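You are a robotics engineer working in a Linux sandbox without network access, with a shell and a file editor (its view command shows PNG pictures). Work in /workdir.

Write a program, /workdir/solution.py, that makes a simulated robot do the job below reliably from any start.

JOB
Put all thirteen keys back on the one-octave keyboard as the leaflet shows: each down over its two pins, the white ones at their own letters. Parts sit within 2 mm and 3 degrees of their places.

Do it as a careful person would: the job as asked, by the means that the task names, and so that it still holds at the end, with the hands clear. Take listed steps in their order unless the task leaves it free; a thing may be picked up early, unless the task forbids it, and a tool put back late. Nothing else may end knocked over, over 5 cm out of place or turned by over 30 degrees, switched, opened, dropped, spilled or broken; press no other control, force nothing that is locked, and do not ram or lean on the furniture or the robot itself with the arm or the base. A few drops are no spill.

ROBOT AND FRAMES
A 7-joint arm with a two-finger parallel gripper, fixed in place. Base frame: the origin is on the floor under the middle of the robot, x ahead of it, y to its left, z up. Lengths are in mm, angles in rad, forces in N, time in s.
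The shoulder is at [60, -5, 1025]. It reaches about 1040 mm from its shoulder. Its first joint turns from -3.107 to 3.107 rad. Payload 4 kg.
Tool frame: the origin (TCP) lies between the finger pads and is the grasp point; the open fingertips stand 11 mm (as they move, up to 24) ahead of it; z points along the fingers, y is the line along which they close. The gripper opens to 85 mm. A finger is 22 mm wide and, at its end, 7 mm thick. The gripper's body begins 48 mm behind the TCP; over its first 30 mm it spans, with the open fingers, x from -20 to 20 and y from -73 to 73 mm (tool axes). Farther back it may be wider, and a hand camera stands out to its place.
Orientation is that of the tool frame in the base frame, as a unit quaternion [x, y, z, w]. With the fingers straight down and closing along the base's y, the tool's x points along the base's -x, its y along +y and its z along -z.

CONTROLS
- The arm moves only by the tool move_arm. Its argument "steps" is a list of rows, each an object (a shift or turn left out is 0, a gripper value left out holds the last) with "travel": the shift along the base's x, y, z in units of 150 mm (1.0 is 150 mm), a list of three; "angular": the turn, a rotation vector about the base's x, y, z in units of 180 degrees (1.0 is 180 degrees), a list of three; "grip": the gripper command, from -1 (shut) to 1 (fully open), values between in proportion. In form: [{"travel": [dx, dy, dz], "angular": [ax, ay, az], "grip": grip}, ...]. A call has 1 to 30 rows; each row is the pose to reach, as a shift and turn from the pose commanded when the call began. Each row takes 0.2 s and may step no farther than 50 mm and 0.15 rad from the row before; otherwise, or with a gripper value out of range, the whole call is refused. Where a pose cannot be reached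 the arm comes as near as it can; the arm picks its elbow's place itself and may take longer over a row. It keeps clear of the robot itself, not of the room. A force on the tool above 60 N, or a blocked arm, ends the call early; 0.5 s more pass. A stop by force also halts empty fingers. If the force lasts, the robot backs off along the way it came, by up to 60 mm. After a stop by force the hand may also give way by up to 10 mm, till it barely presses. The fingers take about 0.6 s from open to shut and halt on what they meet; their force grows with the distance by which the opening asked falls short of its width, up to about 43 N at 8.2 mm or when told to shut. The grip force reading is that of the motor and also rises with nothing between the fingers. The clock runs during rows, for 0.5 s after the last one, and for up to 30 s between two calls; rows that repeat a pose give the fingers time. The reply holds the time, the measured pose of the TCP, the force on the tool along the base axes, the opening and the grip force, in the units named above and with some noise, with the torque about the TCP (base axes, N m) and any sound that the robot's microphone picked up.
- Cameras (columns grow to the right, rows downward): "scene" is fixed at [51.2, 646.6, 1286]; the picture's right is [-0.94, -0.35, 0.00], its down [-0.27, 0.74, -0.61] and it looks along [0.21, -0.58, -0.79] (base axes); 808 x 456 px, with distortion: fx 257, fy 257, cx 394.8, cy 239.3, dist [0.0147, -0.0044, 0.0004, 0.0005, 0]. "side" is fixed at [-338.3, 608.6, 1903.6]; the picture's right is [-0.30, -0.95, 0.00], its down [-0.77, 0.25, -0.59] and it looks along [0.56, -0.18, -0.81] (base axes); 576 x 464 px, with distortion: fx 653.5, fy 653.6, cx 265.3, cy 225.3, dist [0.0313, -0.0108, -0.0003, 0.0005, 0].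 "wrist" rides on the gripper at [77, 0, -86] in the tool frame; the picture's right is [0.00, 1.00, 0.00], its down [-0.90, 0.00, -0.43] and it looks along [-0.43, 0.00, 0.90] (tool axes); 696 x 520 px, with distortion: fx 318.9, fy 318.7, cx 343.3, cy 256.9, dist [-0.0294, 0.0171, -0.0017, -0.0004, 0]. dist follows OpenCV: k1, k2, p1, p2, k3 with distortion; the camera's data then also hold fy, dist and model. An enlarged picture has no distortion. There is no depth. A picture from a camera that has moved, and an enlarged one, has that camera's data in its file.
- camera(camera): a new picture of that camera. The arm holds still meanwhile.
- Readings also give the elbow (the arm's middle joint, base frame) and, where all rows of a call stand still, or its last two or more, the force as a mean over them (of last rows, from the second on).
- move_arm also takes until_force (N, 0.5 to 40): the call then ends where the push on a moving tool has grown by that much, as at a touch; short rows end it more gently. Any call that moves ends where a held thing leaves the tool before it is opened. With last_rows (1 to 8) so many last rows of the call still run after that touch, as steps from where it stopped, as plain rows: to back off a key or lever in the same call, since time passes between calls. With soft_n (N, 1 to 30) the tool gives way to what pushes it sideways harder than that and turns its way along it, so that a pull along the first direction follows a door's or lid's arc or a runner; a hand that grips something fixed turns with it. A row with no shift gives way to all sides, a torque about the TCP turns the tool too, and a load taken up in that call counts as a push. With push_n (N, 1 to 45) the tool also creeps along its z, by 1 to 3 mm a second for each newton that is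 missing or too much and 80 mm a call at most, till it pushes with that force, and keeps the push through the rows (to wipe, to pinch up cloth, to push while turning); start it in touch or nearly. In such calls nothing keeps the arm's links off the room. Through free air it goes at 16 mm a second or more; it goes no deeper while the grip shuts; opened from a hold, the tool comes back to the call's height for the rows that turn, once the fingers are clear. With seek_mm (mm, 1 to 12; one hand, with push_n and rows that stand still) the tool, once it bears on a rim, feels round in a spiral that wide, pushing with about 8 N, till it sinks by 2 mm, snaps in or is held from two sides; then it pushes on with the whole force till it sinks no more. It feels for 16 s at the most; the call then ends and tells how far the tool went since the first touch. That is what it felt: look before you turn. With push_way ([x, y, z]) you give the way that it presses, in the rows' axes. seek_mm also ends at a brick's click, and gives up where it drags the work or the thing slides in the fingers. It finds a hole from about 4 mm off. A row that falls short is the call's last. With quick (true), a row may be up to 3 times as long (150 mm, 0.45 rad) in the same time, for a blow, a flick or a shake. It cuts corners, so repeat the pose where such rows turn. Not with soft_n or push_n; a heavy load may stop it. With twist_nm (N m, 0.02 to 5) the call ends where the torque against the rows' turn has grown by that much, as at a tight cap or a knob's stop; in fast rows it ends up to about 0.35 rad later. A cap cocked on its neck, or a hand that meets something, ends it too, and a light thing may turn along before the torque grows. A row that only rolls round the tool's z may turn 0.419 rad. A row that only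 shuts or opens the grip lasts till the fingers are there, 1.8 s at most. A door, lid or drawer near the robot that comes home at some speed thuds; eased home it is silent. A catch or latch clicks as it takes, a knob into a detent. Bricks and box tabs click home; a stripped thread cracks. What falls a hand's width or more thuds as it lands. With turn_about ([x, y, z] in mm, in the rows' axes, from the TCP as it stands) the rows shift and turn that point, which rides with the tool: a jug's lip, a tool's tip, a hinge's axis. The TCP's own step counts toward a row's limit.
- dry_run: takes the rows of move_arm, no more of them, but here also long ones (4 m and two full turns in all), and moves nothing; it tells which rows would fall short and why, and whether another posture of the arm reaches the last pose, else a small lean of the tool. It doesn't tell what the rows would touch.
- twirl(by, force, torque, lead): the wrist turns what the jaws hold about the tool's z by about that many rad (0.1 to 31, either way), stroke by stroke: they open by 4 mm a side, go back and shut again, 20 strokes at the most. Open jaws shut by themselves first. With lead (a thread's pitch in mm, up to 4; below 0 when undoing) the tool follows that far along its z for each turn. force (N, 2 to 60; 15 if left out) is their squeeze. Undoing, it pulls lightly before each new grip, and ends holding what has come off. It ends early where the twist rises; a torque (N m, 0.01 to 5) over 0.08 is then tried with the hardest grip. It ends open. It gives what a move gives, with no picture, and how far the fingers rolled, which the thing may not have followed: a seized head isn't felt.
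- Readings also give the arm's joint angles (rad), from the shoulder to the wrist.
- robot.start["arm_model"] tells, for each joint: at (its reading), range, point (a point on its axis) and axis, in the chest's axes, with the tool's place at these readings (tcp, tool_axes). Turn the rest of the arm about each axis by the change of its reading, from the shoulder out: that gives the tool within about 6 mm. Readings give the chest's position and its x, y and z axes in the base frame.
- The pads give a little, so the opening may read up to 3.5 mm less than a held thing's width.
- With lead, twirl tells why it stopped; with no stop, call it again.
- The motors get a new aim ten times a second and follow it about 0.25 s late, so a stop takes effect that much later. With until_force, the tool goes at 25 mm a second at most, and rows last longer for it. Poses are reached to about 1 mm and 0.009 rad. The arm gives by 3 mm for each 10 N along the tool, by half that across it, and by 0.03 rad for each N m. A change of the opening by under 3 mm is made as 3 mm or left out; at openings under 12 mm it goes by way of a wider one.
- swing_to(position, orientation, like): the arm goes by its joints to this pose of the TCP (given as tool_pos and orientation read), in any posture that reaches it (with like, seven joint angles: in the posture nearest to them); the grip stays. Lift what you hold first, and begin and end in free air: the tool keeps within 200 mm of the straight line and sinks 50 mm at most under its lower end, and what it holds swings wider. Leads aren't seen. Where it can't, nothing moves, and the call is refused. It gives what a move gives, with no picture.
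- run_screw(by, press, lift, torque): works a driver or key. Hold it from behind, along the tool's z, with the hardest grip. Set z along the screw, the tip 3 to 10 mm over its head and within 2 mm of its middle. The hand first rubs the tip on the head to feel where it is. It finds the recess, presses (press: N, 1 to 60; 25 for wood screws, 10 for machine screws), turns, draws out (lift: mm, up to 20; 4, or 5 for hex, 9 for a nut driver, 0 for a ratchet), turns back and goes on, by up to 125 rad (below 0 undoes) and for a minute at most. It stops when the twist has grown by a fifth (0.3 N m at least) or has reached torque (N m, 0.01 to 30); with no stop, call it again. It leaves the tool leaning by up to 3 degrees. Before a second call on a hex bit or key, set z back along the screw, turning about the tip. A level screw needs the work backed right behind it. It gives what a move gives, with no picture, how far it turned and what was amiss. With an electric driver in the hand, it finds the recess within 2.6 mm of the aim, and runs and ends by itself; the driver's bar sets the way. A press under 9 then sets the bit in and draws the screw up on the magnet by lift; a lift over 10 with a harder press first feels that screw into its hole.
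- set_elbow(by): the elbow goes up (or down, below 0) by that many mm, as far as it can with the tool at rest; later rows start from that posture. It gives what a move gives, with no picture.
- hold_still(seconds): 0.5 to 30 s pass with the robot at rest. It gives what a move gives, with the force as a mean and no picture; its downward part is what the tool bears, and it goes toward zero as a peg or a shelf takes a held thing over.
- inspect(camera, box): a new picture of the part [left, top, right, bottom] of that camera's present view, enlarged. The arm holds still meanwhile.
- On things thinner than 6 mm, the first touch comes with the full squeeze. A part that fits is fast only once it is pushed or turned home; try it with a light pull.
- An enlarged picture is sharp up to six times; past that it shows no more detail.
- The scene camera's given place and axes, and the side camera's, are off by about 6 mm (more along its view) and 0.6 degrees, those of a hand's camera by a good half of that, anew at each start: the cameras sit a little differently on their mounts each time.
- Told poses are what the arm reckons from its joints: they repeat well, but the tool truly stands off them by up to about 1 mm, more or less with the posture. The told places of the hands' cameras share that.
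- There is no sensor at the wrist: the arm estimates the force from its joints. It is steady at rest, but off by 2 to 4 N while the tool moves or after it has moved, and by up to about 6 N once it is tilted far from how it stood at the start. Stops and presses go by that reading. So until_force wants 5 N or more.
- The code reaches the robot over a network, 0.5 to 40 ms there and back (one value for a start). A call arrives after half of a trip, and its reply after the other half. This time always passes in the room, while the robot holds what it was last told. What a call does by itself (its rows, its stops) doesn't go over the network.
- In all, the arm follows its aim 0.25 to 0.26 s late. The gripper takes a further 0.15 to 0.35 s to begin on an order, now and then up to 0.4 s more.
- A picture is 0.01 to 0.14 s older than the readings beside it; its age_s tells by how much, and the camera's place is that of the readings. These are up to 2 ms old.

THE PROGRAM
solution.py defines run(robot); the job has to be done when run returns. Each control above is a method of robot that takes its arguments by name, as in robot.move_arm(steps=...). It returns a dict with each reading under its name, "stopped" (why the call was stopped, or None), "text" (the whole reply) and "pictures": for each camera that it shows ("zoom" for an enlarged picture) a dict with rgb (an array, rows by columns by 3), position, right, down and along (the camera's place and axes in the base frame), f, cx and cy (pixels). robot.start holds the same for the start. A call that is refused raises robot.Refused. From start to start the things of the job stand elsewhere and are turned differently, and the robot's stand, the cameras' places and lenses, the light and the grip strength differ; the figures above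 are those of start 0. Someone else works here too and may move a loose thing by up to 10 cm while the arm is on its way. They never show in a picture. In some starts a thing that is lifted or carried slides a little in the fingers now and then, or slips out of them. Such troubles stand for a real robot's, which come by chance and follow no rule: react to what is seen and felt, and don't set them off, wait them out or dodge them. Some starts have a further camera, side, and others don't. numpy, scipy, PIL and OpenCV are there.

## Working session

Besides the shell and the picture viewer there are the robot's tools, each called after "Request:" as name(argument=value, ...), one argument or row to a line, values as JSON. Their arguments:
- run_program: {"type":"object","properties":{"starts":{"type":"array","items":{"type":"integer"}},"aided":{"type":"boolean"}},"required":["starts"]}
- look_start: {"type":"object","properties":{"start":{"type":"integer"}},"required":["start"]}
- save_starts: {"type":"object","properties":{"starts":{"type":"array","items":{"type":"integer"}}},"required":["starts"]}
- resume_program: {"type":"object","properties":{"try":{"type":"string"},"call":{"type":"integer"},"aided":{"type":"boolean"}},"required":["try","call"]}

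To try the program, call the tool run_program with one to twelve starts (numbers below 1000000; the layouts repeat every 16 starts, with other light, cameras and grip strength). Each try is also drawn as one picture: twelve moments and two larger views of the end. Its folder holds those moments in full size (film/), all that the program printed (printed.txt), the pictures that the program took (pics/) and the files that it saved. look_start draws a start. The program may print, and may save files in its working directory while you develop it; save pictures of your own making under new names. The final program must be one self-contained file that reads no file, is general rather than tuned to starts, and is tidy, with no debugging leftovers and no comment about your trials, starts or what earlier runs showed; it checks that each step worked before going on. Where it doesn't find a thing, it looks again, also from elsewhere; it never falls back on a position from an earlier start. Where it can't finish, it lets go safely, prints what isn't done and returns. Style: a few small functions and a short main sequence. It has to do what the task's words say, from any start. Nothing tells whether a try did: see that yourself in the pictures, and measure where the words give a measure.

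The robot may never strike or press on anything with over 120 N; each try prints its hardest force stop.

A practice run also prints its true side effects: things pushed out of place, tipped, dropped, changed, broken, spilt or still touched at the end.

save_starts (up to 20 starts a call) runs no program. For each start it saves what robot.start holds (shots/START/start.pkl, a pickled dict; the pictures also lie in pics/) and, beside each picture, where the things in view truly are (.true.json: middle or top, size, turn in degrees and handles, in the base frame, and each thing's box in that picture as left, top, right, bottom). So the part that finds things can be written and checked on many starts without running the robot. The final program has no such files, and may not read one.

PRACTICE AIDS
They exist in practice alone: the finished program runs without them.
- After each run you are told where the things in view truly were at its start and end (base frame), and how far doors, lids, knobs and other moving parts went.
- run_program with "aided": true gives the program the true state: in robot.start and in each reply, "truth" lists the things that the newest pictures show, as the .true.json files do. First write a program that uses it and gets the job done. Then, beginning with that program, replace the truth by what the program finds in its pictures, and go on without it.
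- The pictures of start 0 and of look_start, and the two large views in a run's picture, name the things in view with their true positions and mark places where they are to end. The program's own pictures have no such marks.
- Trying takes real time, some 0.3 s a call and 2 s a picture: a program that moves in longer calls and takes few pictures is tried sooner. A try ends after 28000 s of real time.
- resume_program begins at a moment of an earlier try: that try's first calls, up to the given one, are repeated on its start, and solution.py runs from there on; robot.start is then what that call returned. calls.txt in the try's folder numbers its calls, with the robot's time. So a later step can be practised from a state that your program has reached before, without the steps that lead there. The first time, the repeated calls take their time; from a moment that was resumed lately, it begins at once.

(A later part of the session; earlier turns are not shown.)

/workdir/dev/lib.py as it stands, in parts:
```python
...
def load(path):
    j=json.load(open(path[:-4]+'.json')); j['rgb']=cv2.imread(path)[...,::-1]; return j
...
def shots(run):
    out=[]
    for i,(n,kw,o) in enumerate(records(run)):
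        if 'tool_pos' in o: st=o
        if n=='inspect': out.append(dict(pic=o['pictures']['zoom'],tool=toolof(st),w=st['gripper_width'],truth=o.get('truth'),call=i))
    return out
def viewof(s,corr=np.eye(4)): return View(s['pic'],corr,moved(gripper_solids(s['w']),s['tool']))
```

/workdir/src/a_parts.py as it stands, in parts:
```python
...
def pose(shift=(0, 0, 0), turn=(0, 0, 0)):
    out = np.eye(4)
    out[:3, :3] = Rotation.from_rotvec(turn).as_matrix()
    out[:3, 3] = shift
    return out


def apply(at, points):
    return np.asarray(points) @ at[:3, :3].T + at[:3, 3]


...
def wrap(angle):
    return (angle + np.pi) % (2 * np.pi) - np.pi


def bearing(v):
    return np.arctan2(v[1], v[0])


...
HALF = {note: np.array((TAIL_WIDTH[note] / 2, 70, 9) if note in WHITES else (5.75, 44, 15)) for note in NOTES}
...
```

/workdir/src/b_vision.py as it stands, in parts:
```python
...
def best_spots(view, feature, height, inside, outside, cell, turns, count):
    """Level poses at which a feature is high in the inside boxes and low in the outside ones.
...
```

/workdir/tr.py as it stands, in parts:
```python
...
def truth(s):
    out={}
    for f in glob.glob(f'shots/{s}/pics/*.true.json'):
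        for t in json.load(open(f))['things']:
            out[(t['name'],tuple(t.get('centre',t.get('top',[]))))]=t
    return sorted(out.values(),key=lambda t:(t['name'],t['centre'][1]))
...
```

```bash
cd /workdir && for f in dev/lib.py dev/rec.py dev/z_gather.py dev/t_cal.py dev/t_key.py dev/sheet.py tr.py; do echo "#### $f"; cat $f; done
```

```text
#### dev/lib.py
import glob,json,pickle,sys,time
exec(''.join(open(f).read() for f in sorted(glob.glob('/workdir/src/[a-y]_*.py'))))
sys.path[:0]=['/workdir','/workdir/dev']
from sheet import sheet
np.set_printoptions(precision=2,suppress=True,linewidth=200)
def load(path):
    j=json.load(open(path[:-4]+'.json')); j['rgb']=cv2.imread(path)[...,::-1]; return j
def draw(view,items,k=2,gain=1):
    im=cv2.resize((view.rgb[...,::-1]*gain).clip(0,255).astype(np.uint8),None,fx=k,fy=k,interpolation=cv2.INTER_CUBIC)
    for it in items:
        shape,at=it[:2]; e=shape.edges; eye=apply(inv(at),view.at[:3,3]); s=unit(eye-e['at'])
        P=apply(at,e['at']+unit(np.cross(e['along'],s))*e['radius'][:,None])
        ok=view.shows(P,moved(shape.solids,at)+list(it[3] if len(it)>3 else []))&((e['faces']*s[:,None]).sum(2)>0.03).any(1)
        for u in view.pixels(P[ok]): cv2.circle(im,tuple(((u*k+(k-1)/2)*16).astype(int)),8*k,(255,0,255),-1,cv2.LINE_AA,4)
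        if len(it)>2: cv2.putText(im,it[2],tuple((view.pixels(at[:3,3])*k).astype(int)),0,.35*k,(0,255,255),1,cv2.LINE_AA)
    return im
def off(a,b): return offset(a,b)*[1,1,1,57.3,57.3,57.3]
def records(run):
    f=open(glob.glob(f'/workdir/runs/{run}/rec.pkl')[0],'rb'); out=[]
    while True:
        try: n,kw,o=pickle.load(f)
        except Exception: return out
        for p in o['pictures'].values(): p['rgb']=cv2.imdecode(p['rgb'],1)
        out.append((n,kw,o))
def toolof(st): return pose(st['tool_pos'],Rotation.from_quat(st['orientation']).as_rotvec())
def shots(run):
    out=[]
    for i,(n,kw,o) in enumerate(records(run)):
        if 'tool_pos' in o: st=o
        if n=='inspect': out.append(dict(pic=o['pictures']['zoom'],tool=toolof(st),w=st['gripper_width'],truth=o.get('truth'),call=i))
    return out
def viewof(s,corr=np.eye(4)): return View(s['pic'],corr,moved(gripper_solids(s['w']),s['tool']))
#### dev/rec.py


# ---- development recorder
import pickle as _pickle
np.set_printoptions(precision=2,suppress=True,linewidth=200)
class _Rec:
    def __init__(s,r):
        s._r=r; s.start=r.start; s.Refused=r.Refused; s.n=0; s.f=open('rec.pkl','wb'); s._put('start',{},r.start)
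    def _put(s,name,kw,out):
        o=dict(out); o['pictures']={c:dict(p,rgb=cv2.imencode('.png',np.ascontiguousarray(p['rgb']))[1]) for c,p in out.get('pictures',{}).items()}
        _pickle.dump((name,kw,o),s.f); s.f.flush()
    def __getattr__(s,name):
        def call(**kw):
            out=getattr(s._r,name)(**kw); s.n+=1; s._put(name,kw,out)
            extra=[l for l in out['text'].split('\n') if l.split(':')[0] not in ('clock','tool_pos','orientation','ft_force','moment','gripper_width','finger_force','joint angles','elbow',"joints allow a turn about the tool's z of",'chest position','chest axes')]
            extra=[l for l in extra if 'mean' not in l]
            if name!='inspect' and (extra or out['stopped']): print('   #',s.n,name,out['stopped'],extra)
            return out
        return call
_run=run
def run(robot):
    global REC
    REC=_Rec(robot); _run(REC)
#### dev/z_gather.py

def run(robot):
    arm=Arm(robot)
    c,at=max((spot_chassis(View(p),range(600,951,30)) for p in robot.start['pictures'].values()),key=lambda s:s[0])
    arm.look_down_on(at[:3,3],380)
    v=arm.look(); c,at=spot_chassis(v,at[2,3]+np.arange(-48,49,12))
    at,sc=fit([v],OUTLINE,at,15,[20,20,20,.005,.005,.1]); print(sc)
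    at,sc=fit([v],MARKS,at,3,[20,20,20,.01,.01,.1]); print(at[:3,3],sc)
    for h,l in ((1.5,.3),(0,.0),(0,.55),(-1.5,.3)):
        arm.look_down_on(apply(at,[0,10,25]),250,h,l); v=arm.look(apply(at,OUTLINE.edges['at']))
        a,s1=fit([v],OUTLINE,at,10,[20,20,20,.005,.005,.1]); a,sc=fit([v],MARKS,a,3,[20,20,20,.1,.1,.1]); print(offset(at,a),round(s1,2),round(sc,2),arm.state['joint angles'])
    out=arm.outward(at[:3,3]); side=np.cross(Z,out)
    for t,r in ((-290,-90),(-290,110),(290,110),(290,-90)):
        arm.look_down_on(at[:3,3]+t*side+r*out,330); arm.look()
#### dev/t_cal.py
from lib import *
res={}
for n in (0,4,8,11,12,14):
    S=shots(f'005_start{n}'); v=viewof(S[0]); c,at=spot_chassis(v,750+np.arange(-48,49,12))
    A=[];V=[]
    for s in S[:5]:
        v=viewof(s); a,_=fit([v],OUTLINE,at,15,[20,20,20,.005,.005,.1]); a,sc=fit([v],MARKS,a,3,[20,20,20,.1,.1,.1]); a,sc=fit([v],MARKS,a,1,[20,20,20,.1,.1,.1]); A.append(inv(v.told)@a); V.append(v)
    pts=oblong(-90,90,-60,70,30); M0=inv(S[0]['tool'])@V[0].told
    for mode in ('cam','tool','mix'):
        def flange(s):
            if mode=='tool': return s['tool']
            t=View(s['pic']).told@inv(M0)
            if mode=='mix': t[:3,3]=s['tool'][:3,3]
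            return t
        F=[flange(s) for s in S]
        def res_(x):
            return np.concatenate([(apply(f@M0@pose(x[:3],x[3:6])@a,pts)-apply(at@pose(x[6:9],x[9:]),pts)).ravel() for f,a in zip(F,A)])
        r=least_squares(res_,np.zeros(12)); x=r.x; ch=at@pose(x[6:9],x[9:]); M=M0@pose(x[:3],x[3:6])
        o=[]
        for s,f in zip(S[5:9],F[5:9]):
            v=View(s['pic']); v.at=f@M; t,sc=fit([v],FINGERTIPS,f,3,[5,5,5,1e-4,1e-4,1e-4]); o.append(off(f,t)[:3])
        print(n,mode,M[:3,3],np.degrees(x[3:6]),ch[:3,3],np.degrees(x[9:11]),r.fun.std().round(2),'fing',np.mean(o,0),np.std(o,0))
        res[n,mode]=(M,ch)
pickle.dump(res,open('cal005b.pkl','wb'))
#### dev/t_key.py
from lib import *
import os; C=pickle.load(open('cal005b.pkl','rb')); os.chdir('/workdir')
from tr import truth
ims=[]
for n in (0,4,8,11,12,14):
    M,ch=C[n,'tool']; S=shots(f'005_start{n}'); tr=[t for t in truth(n) if 'key' in t['name'].split()]; got={}; t0=time.time(); bad=[]
    for s in S[5:9]:
        v=viewof(s); v.at=s['tool']@M; it=[]
        for notes in (WHITES,BLACKS[:1]):
            for sc,note,at,c in spot_keys(v,notes,ch[2,3]):
                cen=apply(at,[HEAD_X[note]-TAIL_X[note] if note in WHITES else 0,0,0]); d=[norm(cen-t['centre']) for t in tr]; i=np.argmin(d)
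                dy=np.degrees(wrap(bearing(at[:3,1])-np.pi/2-np.radians(tr[i]['yaw'])))
                if d[i]<8 and abs(dy)<5: got.setdefault(i,[]).append(f'{note}:{sc:.2f}/{d[i]:.0f}')
                elif sc>0.35: bad.append(f'{note}:{sc:.2f}/{c:.2f}/{d[i]:.0f}/{dy:.0f}')
                if sc>0.35: it.append((SHAPE[note],at,f'{note} {sc:.2f}'))
        ims.append(draw(v,it))
    print(n,len(got),len(tr),round(time.time()-t0),' | '.join(' '.join(got[i]) for i in sorted(got))); print('    bad',bad)
for i,im in enumerate(ims): cv2.imwrite(f'pics/k{i}.png',im)
sheet(ims[8:12],'pics/s.png',2,(928,694))
#### dev/sheet.py
import sys,cv2,numpy as np
def sheet(files,out,cols=2,size=(696,520)):
    ims=[cv2.imread(f) if isinstance(f,str) else f for f in files]
    o=[]
    for im in ims:
        k=min(size[0]/im.shape[1],size[1]/im.shape[0]); im=cv2.resize(im,None,fx=k,fy=k,interpolation=cv2.INTER_AREA if k<1 else cv2.INTER_CUBIC)
        c=np.zeros((size[1],size[0],3),np.uint8); c[:im.shape[0],:im.shape[1]]=im[:size[1],:size[0]]; o.append(c)
    while len(o)%cols: o.append(o[0]*0)
    cv2.imwrite(out,np.vstack([np.hstack(o[i:i+cols]) for i in range(0,len(o),cols)]))
if __name__=='__main__':
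    sheet(sys.argv[2:],'/workdir/pics/s.png',int(sys.argv[1]))
#### tr.py
import json,glob,sys,pickle
def truth(s):
    out={}
    for f in glob.glob(f'shots/{s}/pics/*.true.json'):
        for t in json.load(open(f))['things']:
            out[(t['name'],tuple(t.get('centre',t.get('top',[]))))]=t
    return sorted(out.values(),key=lambda t:(t['name'],t['centre'][1]))
if __name__=='__main__':
  for s in sys.argv[1:]:
    st=pickle.load(open(f'shots/{s}/start.pkl','rb'))
    print('==',s,st['tool_pos'],list(st['pictures']),st['pictures']['scene']['position'], st['pictures']['wrist']['f'], st['pictures']['wrist']['rgb'].shape)
    for t in truth(s): print('  ',t['name'][:8],[int(x) for x in t['centre']],[int(x) for x in t['size']],t['yaw'],t['tilt'],t['foot_top_z'], [k for k in t if k not in('name','centre','size','yaw','tilt','foot_top_z','box')] or '')
```

View /workdir/pics/s.png

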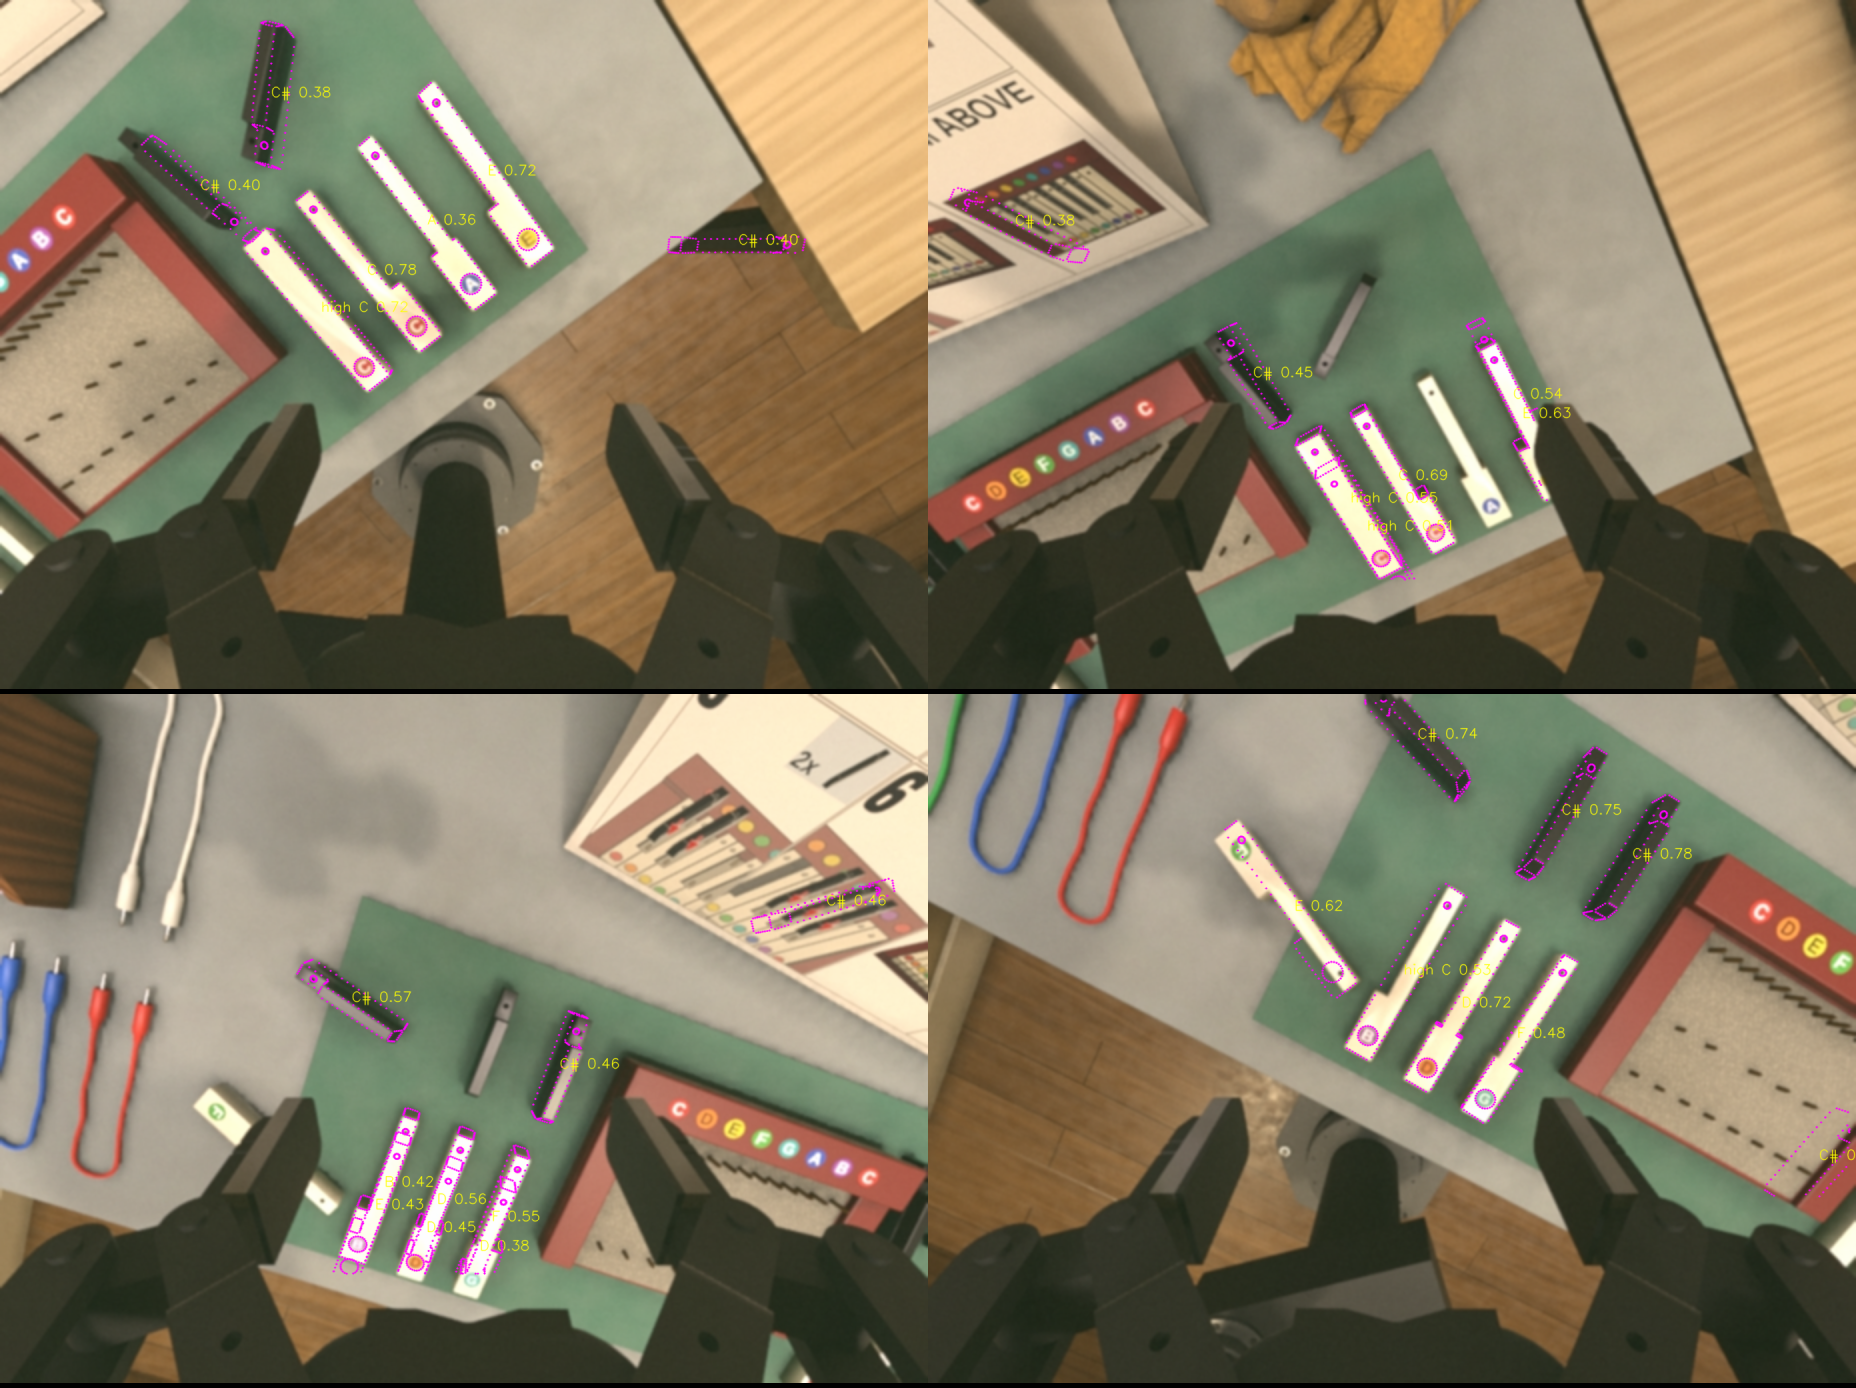

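View /workdir/start0/pics/000_wrist.png

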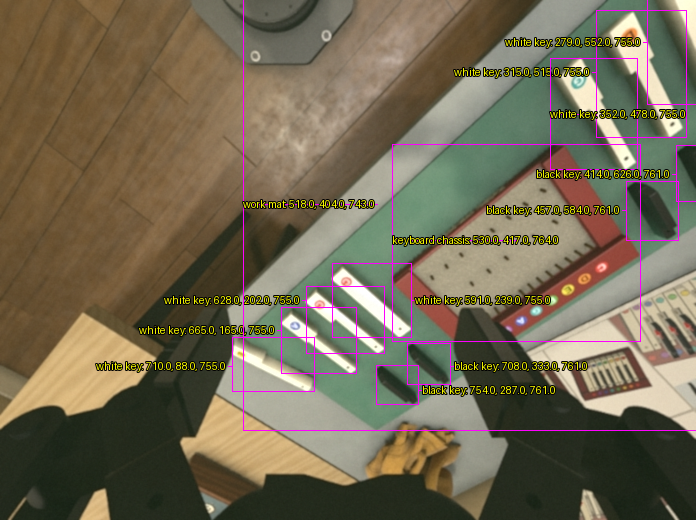

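```bash
cd /workdir && ls runs runs/005_start0 runs/005_start0/* | head -60; cat runs/006_start0/printed.txt | head -50; cat dev/z_test.py; nproc; free -g; python3 tr.py 0 8
```

```text
runs/005_start0/calls.txt
runs/005_start0/film.png
runs/005_start0/printed.txt
runs/005_start0/rec.pkl
runs/005_start0/solution.py

runs:
002_start1
003_start3
004_start2
005_start0
005_start11
005_start12
005_start14
005_start4
005_start8
006_start0

runs/005_start0:
calls.txt
film
film.png
pics
printed.txt
rec.pkl
solution.py

runs/005_start0/film:
00_0s.png
01_0s.png
02_7s.png
03_7s.png
04_13s.png
05_13s.png
06_18s.png
07_18s.png
08_27s.png
09_27s.png
10_29s.png
11_29s.png

runs/005_start0/pics:
000_scene.json
000_scene.png
000_side.json
000_side.png
000_wrist.json
000_wrist.png
003_zoom.json
003_zoom.png
005_zoom.json
005_zoom.png
008_zoom.json
008_zoom.png
010_zoom.json
010_zoom.png
013_zoom.json
013_zoom.png
015_zoom.json
015_zoom.png
move 4.2 tool [ 0.43 -0.42  0.4   0.   -0.   -0.06] cam [ 0.9  -0.44  0.35 -0.    0.08 -0.15] [0.0, -0.7, 0.2]
again 4.2 tool [ 0.43 -0.42  0.4   0.   -0.   -0.06] cam [ 0.9  -0.44  0.35 -0.    0.08 -0.16] [0.0, -0.7, 0.2]
hold 5.3 tool [ 0.29 -0.28  0.3  -0.   -0.   -0.21] cam [ 0.69 -0.38  0.15  0.    0.07 -0.22] [0.1, -0.7, 0.3]
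hold 6.3 tool [ 0.29 -0.28  0.3  -0.   -0.   -0.21] cam [ 0.76 -0.45  0.25  0.    0.07 -0.22] [0.0, -0.7, 0.3]
hold 7.4 tool [ 0.22 -0.35  0.3  -0.   -0.   -0.21] cam [ 0.76 -0.45  0.25 -0.    0.07 -0.22] [0.0, -0.7, 0.3]
corr 8.3 tool [ 0.29 -0.28  0.3  -0.   -0.    0.3 ] cam [0.67 0.47 0.05 0.   0.06 0.28] [0.2, -0.4, 0.8]
corr 9.3 tool [-0.36  0.63 -1.   -0.   -0.   -0.17] cam [ 0.39  0.75 -1.15 -0.    0.07 -0.22] [0.9, 1.1, -0.6]
corr 10.3 tool [ 0.15 -0.28  0.5  -0.   -0.   -0.17] cam [ 0.4  -0.24  0.35 -0.01  0.06 -0.21] [0.9, -0.1, 0.1]
corr 11.2 tool [ 0.07 -0.21  0.5  -0.   -0.    0.3 ] cam [0.88 0.55 0.35 0.   0.06 0.29] [0.6, 0.0, 0.6]
corr 12.2 tool [ 0.29 -0.28 -0.9  -0.   -0.   -0.21] cam [ 0.75 -0.02 -0.75  0.    0.09 -0.22] [-0.1, -0.9, 0.0]
null 13.2 tool [ 0.29 -0.28 -0.8  -0.   -0.   -0.21] cam [ 0.68 -0.09 -0.65  0.    0.07 -0.22] [-0.1, -0.9, 0.0]
null 14.1 tool [ 0.29 -0.28 -0.8  -0.   -0.   -0.21] cam [ 0.68 -0.09 -0.65  0.    0.07 -0.22] [-0.1, -0.9, 0.0]
null 15.1 tool [ 0.29 -0.28 -0.8  -0.   -0.   -0.21] cam [ 0.68 -0.09 -0.65  0.    0.07 -0.22] [0.0, -1.0, -0.1]
(0, 0, 10) 16.1 tool [-1.06  0.2   0.9  -0.   -0.    0.3 ] cam [-0.54  0.95  0.85 -0.02  0.1   0.26] [0.0, -1.1, 1.7]
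(0, 0, 3) 17.0 tool [ 0.71 -0.27 -0.5  -0.04  0.11 -0.17] cam [ 1.53 -0.08 -0.65 -0.01  0.11 -0.24] [-1.2, -1.5, 1.4]
(0, 0, 3) 18.0 tool [-0.5   0.35 -0.6  -0.   -0.   -0.17] cam [-0.1   0.25 -0.65 -0.01  0.1  -0.24] [0.1, 0.2, 2.1]
(0, 0, 3) 18.9 tool [ 0.22 -0.21  0.5  -0.04  0.11  0.3 ] cam [ 0.96  0.48  0.45 -0.01  0.11  0.25] [-0.4, -1.3, 1.0]
(1, 0, 0) 19.9 tool [-0.22 -0.2   0.    0.09 -0.21 -0.06] cam [ 0.74  0.13  0.25  0.11 -0.16 -0.13] [-0.2, -0.1, -0.1]
(0, 1, 0) 20.9 tool [ 0.33  0.08 -0.1   0.19 -0.17 -0.06] cam [ 1.07  0.48  0.25  0.14 -0.16 -0.13] [-1.4, 0.3, -0.1]
(0.3, 0, 0) 21.8 tool [-0.04  0.01 -0.2  -0.09  0.21 -0.06] cam [-0.    0.26 -0.75 -0.08  0.31 -0.12] [-0.4, -0.1, 0.9]
(0, -0.3, 0) 22.8 tool [-0.04  0.31  0.   -0.09  0.21 -0.06] cam [-0.    0.56 -0.55 -0.07  0.3  -0.12] [-0.5, -0.1, 0.9]
(40, 0, 0) 23.9 tool [-0.79  0.25  0.7   0.13 -0.32 -0.06] cam [ 0.3   0.87  0.85  0.13 -0.2  -0.13] [-0.5, -0.5, 0.9]
(0, 40, 0) 25.1 tool [ 0.6   0.57 -0.2  -0.11 -0.04  0.3 ] cam [ 1.35  0.84 -0.25 -0.16 -0.03  0.28] [-0.5, 0.2, 0.6]
(0, 40, 0) 26.1 tool [ 0.03 -0.54 -0.1  -0.21 -0.09 -0.21] cam [ 0.78 -0.56  0.05 -0.18 -0.02 -0.23] [-0.3, 0.4, 1.1]
clock: 26.1
tool_pos: [566.3, 353.8, 861.1]
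orientation: [0.92, 0.391, 0.0, 0.002]
ft_force: [-0.3, 0.4, 1.1]
moment: [-0.11, -0.2, 0.05]
gripper_width: 85.1
finger_force: 0.1
joint angles: [0.588, 0.892, -0.045, 1.068, 0.042, 1.183, 0.169]
elbow: [335.1, 177.0, 1289.0]
joints allow a turn about the tool's z of: [3.665, -3.316]
chest position: [0.0, 0.0, 1024.9]
chest axes: [[1.0, 0.0, 0.0], [0.0, 1.0, 0.0], [0.0, 0.0, 1.0]]
grip 40 40.9 0.0 27.9 tool [-0.04 -0.19  0.2  -0.21 -0.09 -0.21] cam [ 0.71 -0.35  0.35 -0.19 -0.03 -0.21] [0.0, 0.4, 1.6]
grip 25 24.8 0.0 29.5 tool [-0.04 -0.19  0.2  -0.21 -0.09 -0.21] cam [ 0.71 -0.35  0.35 -0.18 -0.04 -0.21] [0.0, 0.3, 1.5]
grip 18 17.6 0.2 30.8 tool [-0.04 -0.19  0.2  -0.21 -0.09 -0.21] cam [ 0.71 -0.35  0.35 -0.19 -0.03 -0.21] [0.0, 0.3, 1.5]
grip 13 12.8 0.0 32.4 tool [-0.04 -0.19  0.2  -0.21 -0.09 -0.21] cam [ 0.71 -0.35  0.35 -0.18 -0.04 -0.21] [0.0, 0.3, 1.5]
grip 0 0.0 34.8 33.9 tool [-0.04 -0.19  0.2  -0.21 -0.09 -0.21] cam [ 0.71 -0.35  0.35 -0.18 -0.04 -0.21] [0.1, 0.3, 1.6]

def run(robot):
    arm=Arm(robot)
    g=pose((480,380,880),(0,0,.8))@pose(turn=np.pi*X)
    def rep(tag,look=True):
        o=offset(g,arm.tool)*[1,1,1,57.3,57.3,57.3]; s=''
        if look:
            v=arm.look(); s=offset(g@arm.camera.at,v.told); s=np.r_[arm.camera.at[:3,:3]@s[:3],arm.camera.at[:3,:3]@s[3:]*57.3]
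        print(tag,arm.state['clock'],'tool',o,'cam',s,arm.state['ft_force'])
    arm.move(g); rep('move'); rep('again'); 
    for i in range(3): arm.state=robot.hold_still(seconds=0.5); rep('hold')
    for i in range(5): arm.move(g); rep('corr')
    for i in range(3): arm.state=robot.move_arm(steps=[{}]*2); rep('null')
    for d in ((0,0,10),(0,0,3),(0,0,3),(0,0,3),(1,0,0),(0,1,0),(.3,0,0),(0,-.3,0),(40,0,0),(0,40,0),(0,40,0)):
        g=g@pose(d); arm.move(g); rep(str(d))
    print(arm.state['text'])
    for w in (40,25,18,13,0):
        arm.grip(w); rep(f'grip {w} {arm.opening} {arm.state["finger_force"]}')
2
               total        used        free      shared  buff/cache   available
Mem:               3           0           3           0           0           3
Swap:              0           0           0
== 0 [415.5, 196.5, 1050.7] ['scene', 'wrist', 'side'] [  51.2  646.6 1286. ] 318.9 (520, 696, 3)
   black ke [754, 287, 761] [12, 88, 30] -45.0 0 [746.0, 776.0] 
   black ke [708, 333, 761] [12, 88, 30] -45.0 0 [746.0, 776.0] 
   black ke [457, 584, 761] [12, 88, 30] -45.0 0 [746.0, 776.0] 
   black ke [414, 626, 761] [12, 88, 30] -45.0 0 [746.0, 776.0] 
   black ke [372, 669, 761] [12, 88, 30] -45.0 0 [746.0, 776.0] 
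   keyboard [530, 417, 764] [250, 184, 36] -45.0 0 [746.0, 782.0] 
   white ke [710, 88, 755] [23, 140, 18] -31.0 14 [740.0, 770.0] 
   white ke [665, 165, 755] [22, 140, 18] -45.0 0 [746.0, 764.0] 
   white ke [628, 202, 755] [22, 140, 18] -45.0 0 [746.0, 764.0] 
   white ke [591, 239, 755] [23, 140, 18] -45.0 0 [746.0, 764.0] 
   white ke [352, 478, 755] [22, 140, 18] -45.0 0 [746.0, 764.0] 
   white ke [315, 515, 755] [22, 140, 18] -45.0 0 [746.0, 764.0] 
   white ke [279, 552, 755] [23, 140, 18] -45.0 0 [746.0, 764.0] 
   white ke [197, 666, 752] [22, 140, 18] 48.0 3 [740.0, 765.0] 
   work mat [518, 404, 743] [720, 310, 6] -45.0 0 [740.0, 746.0] 
== 8 [443.1, 123.0, 1012.4] ['scene', 'wrist', 'side'] [ 222.6  648.  1286.6] 318.9 (520, 696, 3)
   black ke [666, 208, 761] [12, 88, 30] 79.0 0 [746.0, 776.0] 
   black ke [603, 269, 761] [12, 88, 30] -36.0 0 [746.0, 776.0] 
   black ke [385, 507, 761] [12, 88, 30] -45.0 0 [746.0, 776.0] 
   black ke [342, 550, 761] [12, 88, 30] -45.0 0 [746.0, 776.0] 
   black ke [259, 622, 761] [12, 88, 30] 30.0 0 [746.0, 776.0] 
   keyboard [458, 341, 764] [250, 184, 36] -45.0 0 [746.0, 782.0] 
   white ke [630, 52, 755] [23, 140, 18] -45.0 0 [746.0, 764.0] 
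   white ke [593, 89, 755] [22, 140, 18] -45.0 0 [746.0, 764.0] 
   white ke [556, 126, 755] [22, 140, 18] -45.0 0 [746.0, 764.0] 
   white ke [519, 162, 755] [23, 140, 18] -45.0 0 [746.0, 764.0] 
   white ke [280, 401, 755] [22, 140, 18] -45.0 0 [746.0, 764.0] 
   white ke [243, 438, 755] [22, 140, 18] -45.0 0 [746.0, 764.0] 
   white ke [207, 475, 755] [23, 140, 18] -45.0 0 [746.0, 764.0] 
   white ke [139, 540, 754] [22, 140, 18] -159.0 5 [740.0, 769.0] 
   work mat [446, 328, 743] [720, 310, 6] -45.0 0 [740.0, 746.0] 
```

```bash
cd /workdir/dev && cat > t_spot.py <<'E'
from lib import *
import os; C=pickle.load(open('cal005b.pkl','rb')); os.chdir('/workdir')
from tr import truth
def spots(view,white,floor):
    _, long, high = HALF['C' if white else 'C#']
    lo,hi=view.rgb.min(axis=2),view.rgb.max(axis=2)
    feature=np.log(lo+hi+20) if white else -np.log(3*hi-2*lo+20)
    inside = [(0, y * long, 9, 0.38 * long) for y in (-0.76,-.38, 0,.38, 0.76)]
    outside = [(x, 0, 6, 1.8 * long) for x in (-23, 23)] + [(0, y, 12, 6) for y in (-long - 9, long + 9)]
    return best_spots(view, feature, floor + 1.3 * high, inside, outside, 2, np.arange(36) * np.pi / 36, 12)
for n in (0,4,8,11,12,14):
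    M,ch=C[n,'tool']; S=shots(f'005_start{n}')
    for white in (1,0):
        tr=[t for t in truth(n) if t['name']==('white key' if white else 'black key')]; got={}; bad=[]; t0=time.time()
        for s in S[5:9]:
            v=viewof(s); v.at=s['tool']@M
            for c,at in spots(v,white,ch[2,3]):
                d=[apply(inv(pose(t['centre'],np.radians(t['yaw'])*Z)),at[:3,3]) for t in tr]; i=np.argmin([norm(x*[1,.2,0]) for x in d])
                dy=np.degrees(wrap(2*(bearing(at[:3,0])-np.radians(tr[i]['yaw'])))/2)
                if abs(d[i][0])<10 and abs(d[i][1])<14 and abs(dy)<12: got.setdefault(i,[]).append(f'{c:.2f}/{d[i][0]:.0f},{d[i][1]:.0f},{dy:.0f}')
                elif not(abs(d[i][0])<15 and abs(d[i][1])<80): bad.append(round(float(c),2))
        print(n,white,len(got),len(tr),round(time.time()-t0),' | '.join(' '.join(got[i]) for i in sorted(got))); print('    bad',sorted(bad)[::-1][:10])
E
python3 t_spot.py
```

```text
0 1 8 8 1 0.41/7,3,1 | 0.58/3,-2,0 0.62/2,-0,0 | 0.64/-8,-0,0 0.67/-8,-0,0 | 0.70/-2,3,5 0.65/-7,-0,0 | 0.61/2,-1,0 0.69/2,-3,0 | 0.58/4,1,5 0.66/4,-3,5 | 0.59/5,-1,0 0.66/6,-4,0 | 0.48/-7,-5,2
    bad [0.44, 0.4, 0.37, 0.36, 0.36, 0.35, 0.35, 0.34, 0.34, 0.34]
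0 0 5 5 1 0.57/-1,-2,0 0.30/4,5,5 | 0.64/0,-4,0 0.54/5,0,0 | 0.53/-6,2,0 0.66/-4,-5,0 | 0.34/-6,6,0 0.61/-2,-4,0 | 0.52/-1,-2,-5
    bad [0.59, 0.53, 0.51, 0.49, 0.45, 0.45, 0.41, 0.41, 0.4, 0.39]
4 1 8 8 1 0.44/7,6,1 0.49/6,-3,1 | 0.61/3,-1,4 0.62/2,3,4 | 0.70/-6,6,-1 0.71/-5,3,-1 | 0.62/0,6,4 0.68/-7,2,-1 | 0.66/-0,2,-1 0.68/-0,-3,-1 | 0.65/4,3,4 0.67/4,-4,4 | 0.64/6,2,-1 0.64/6,-3,-1 | 0.45/-8,5,1
    bad [0.59, 0.46, 0.45, 0.44, 0.44, 0.42, 0.42, 0.38, 0.37, 0.37]
4 0 5 5 1 0.56/0,-4,4 0.38/1,0,4 | 0.68/-0,-4,-1 0.53/4,-0,4 | 0.58/-7,1,-1 0.71/-5,-4,-1 | 0.43/-7,4,-1 0.65/-1,-3,-1 | 0.35/-1,2,-1 0.62/-1,-1,-1
    bad [0.64, 0.48, 0.45, 0.43, 0.42, 0.42, 0.42, 0.4, 0.4, 0.39]
8 1 8 8 2 0.54/5,-3,0 0.46/1,1,-10 | 0.54/3,-3,0 0.58/1,1,0 | 0.61/-7,1,0 0.63/-8,1,0 | 0.67/-1,6,5 0.64/-9,2,0 | 0.51/-0,-1,0 0.64/1,-2,0 | 0.48/3,-0,5 0.61/4,4,5 | 0.49/4,-2,0 0.61/5,-3,0 | 0.46/-4,5,-1
    bad [0.45, 0.43, 0.42, 0.41, 0.41, 0.4, 0.39, 0.37, 0.36, 0.35]
8 0 5 5 1 0.65/-5,1,6 | 0.36/2,-5,6 0.39/8,0,-4 | 0.49/-8,1,0 0.64/-5,-4,0 | 0.33/-9,7,0 0.56/-2,-4,0 | 0.48/7,-3,-5 0.63/-6,-1,0
    bad [0.71, 0.48, 0.45, 0.45, 0.42, 0.42, 0.42, 0.42, 0.41, 0.41]
11 1 8 8 1 0.42/4,-1,3 | 0.64/1,1,0 0.65/3,1,0 | 0.58/-7,5,0 0.68/-7,1,0 | 0.64/-6,-3,0 0.68/-6,1,0 | 0.72/1,2,0 0.71/1,-3,0 | 0.70/3,2,5 0.70/2,5,5 | 0.76/6,2,0 0.71/5,-3,0 | 0.68/-4,8,0 0.69/-5,-3,0
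    bad [0.47, 0.47, 0.43, 0.41, 0.4, 0.38, 0.36, 0.35, 0.33, 0.33]
11 0 5 5 1 0.61/-1,-10,0 0.38/3,-0,0 | 0.68/0,-4,0 0.53/6,2,0 | 0.62/-5,-0,0 0.67/-3,-4,0 | 0.46/-3,2,-5 0.62/-1,-4,0 | 0.37/4,3,6
    bad [0.63, 0.46, 0.46, 0.42, 0.42, 0.39, 0.38, 0.38, 0.38, 0.38]
12 1 8 8 1 0.60/7,-3,0 0.61/4,1,-5 | 0.54/1,6,5 0.64/3,1,0 | 0.67/-7,-3,0 0.67/-5,1,0 | 0.73/-0,3,5 0.68/-7,1,0 | 0.61/-1,0,0 0.70/-1,-4,0 | 0.58/3,2,5 0.66/3,-3,5 | 0.62/5,1,0 0.65/5,1,0 | 0.48/-5,-5,2
    bad [0.45, 0.4, 0.38, 0.37, 0.36, 0.35, 0.35, 0.34, 0.33, 0.32]
12 0 5 5 1 0.60/-1,-3,0 0.35/5,3,5 | 0.65/0,-5,0 0.55/6,-1,0 | 0.51/-8,3,0 0.67/-4,-1,0 | 0.32/-8,6,0 0.63/0,-0,0 | 0.30/1,1,0 0.55/-0,-2,-5
    bad [0.51, 0.47, 0.46, 0.43, 0.41, 0.4, 0.4, 0.39, 0.39, 0.38]
14 1 8 8 1 0.39/4,-1,2 | 0.59/1,-3,0 0.65/1,1,0 | 0.60/-8,5,0 0.65/-7,1,0 | 0.64/2,1,0 0.64/-8,1,0 | 0.75/4,1,5 0.69/2,-3,0 | 0.69/3,-1,5 0.65/3,2,5 | 0.73/5,-0,0 0.67/5,-3,0 | 0.54/-2,11,1 0.58/-5,-4,1
    bad [0.54, 0.51, 0.46, 0.44, 0.44, 0.42, 0.41, 0.37, 0.36, 0.36]
14 0 5 5 1 0.50/2,-13,-5 0.30/-6,7,-5 | 0.76/5,-1,2 | 0.70/-9,-2,-5 0.68/-4,-9,0 | 0.63/-6,-1,0 0.63/-1,-8,-5 | 0.45/-1,1,3
    bad [0.74, 0.5, 0.45, 0.43, 0.41, 0.41, 0.4, 0.39, 0.39, 0.38]
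```

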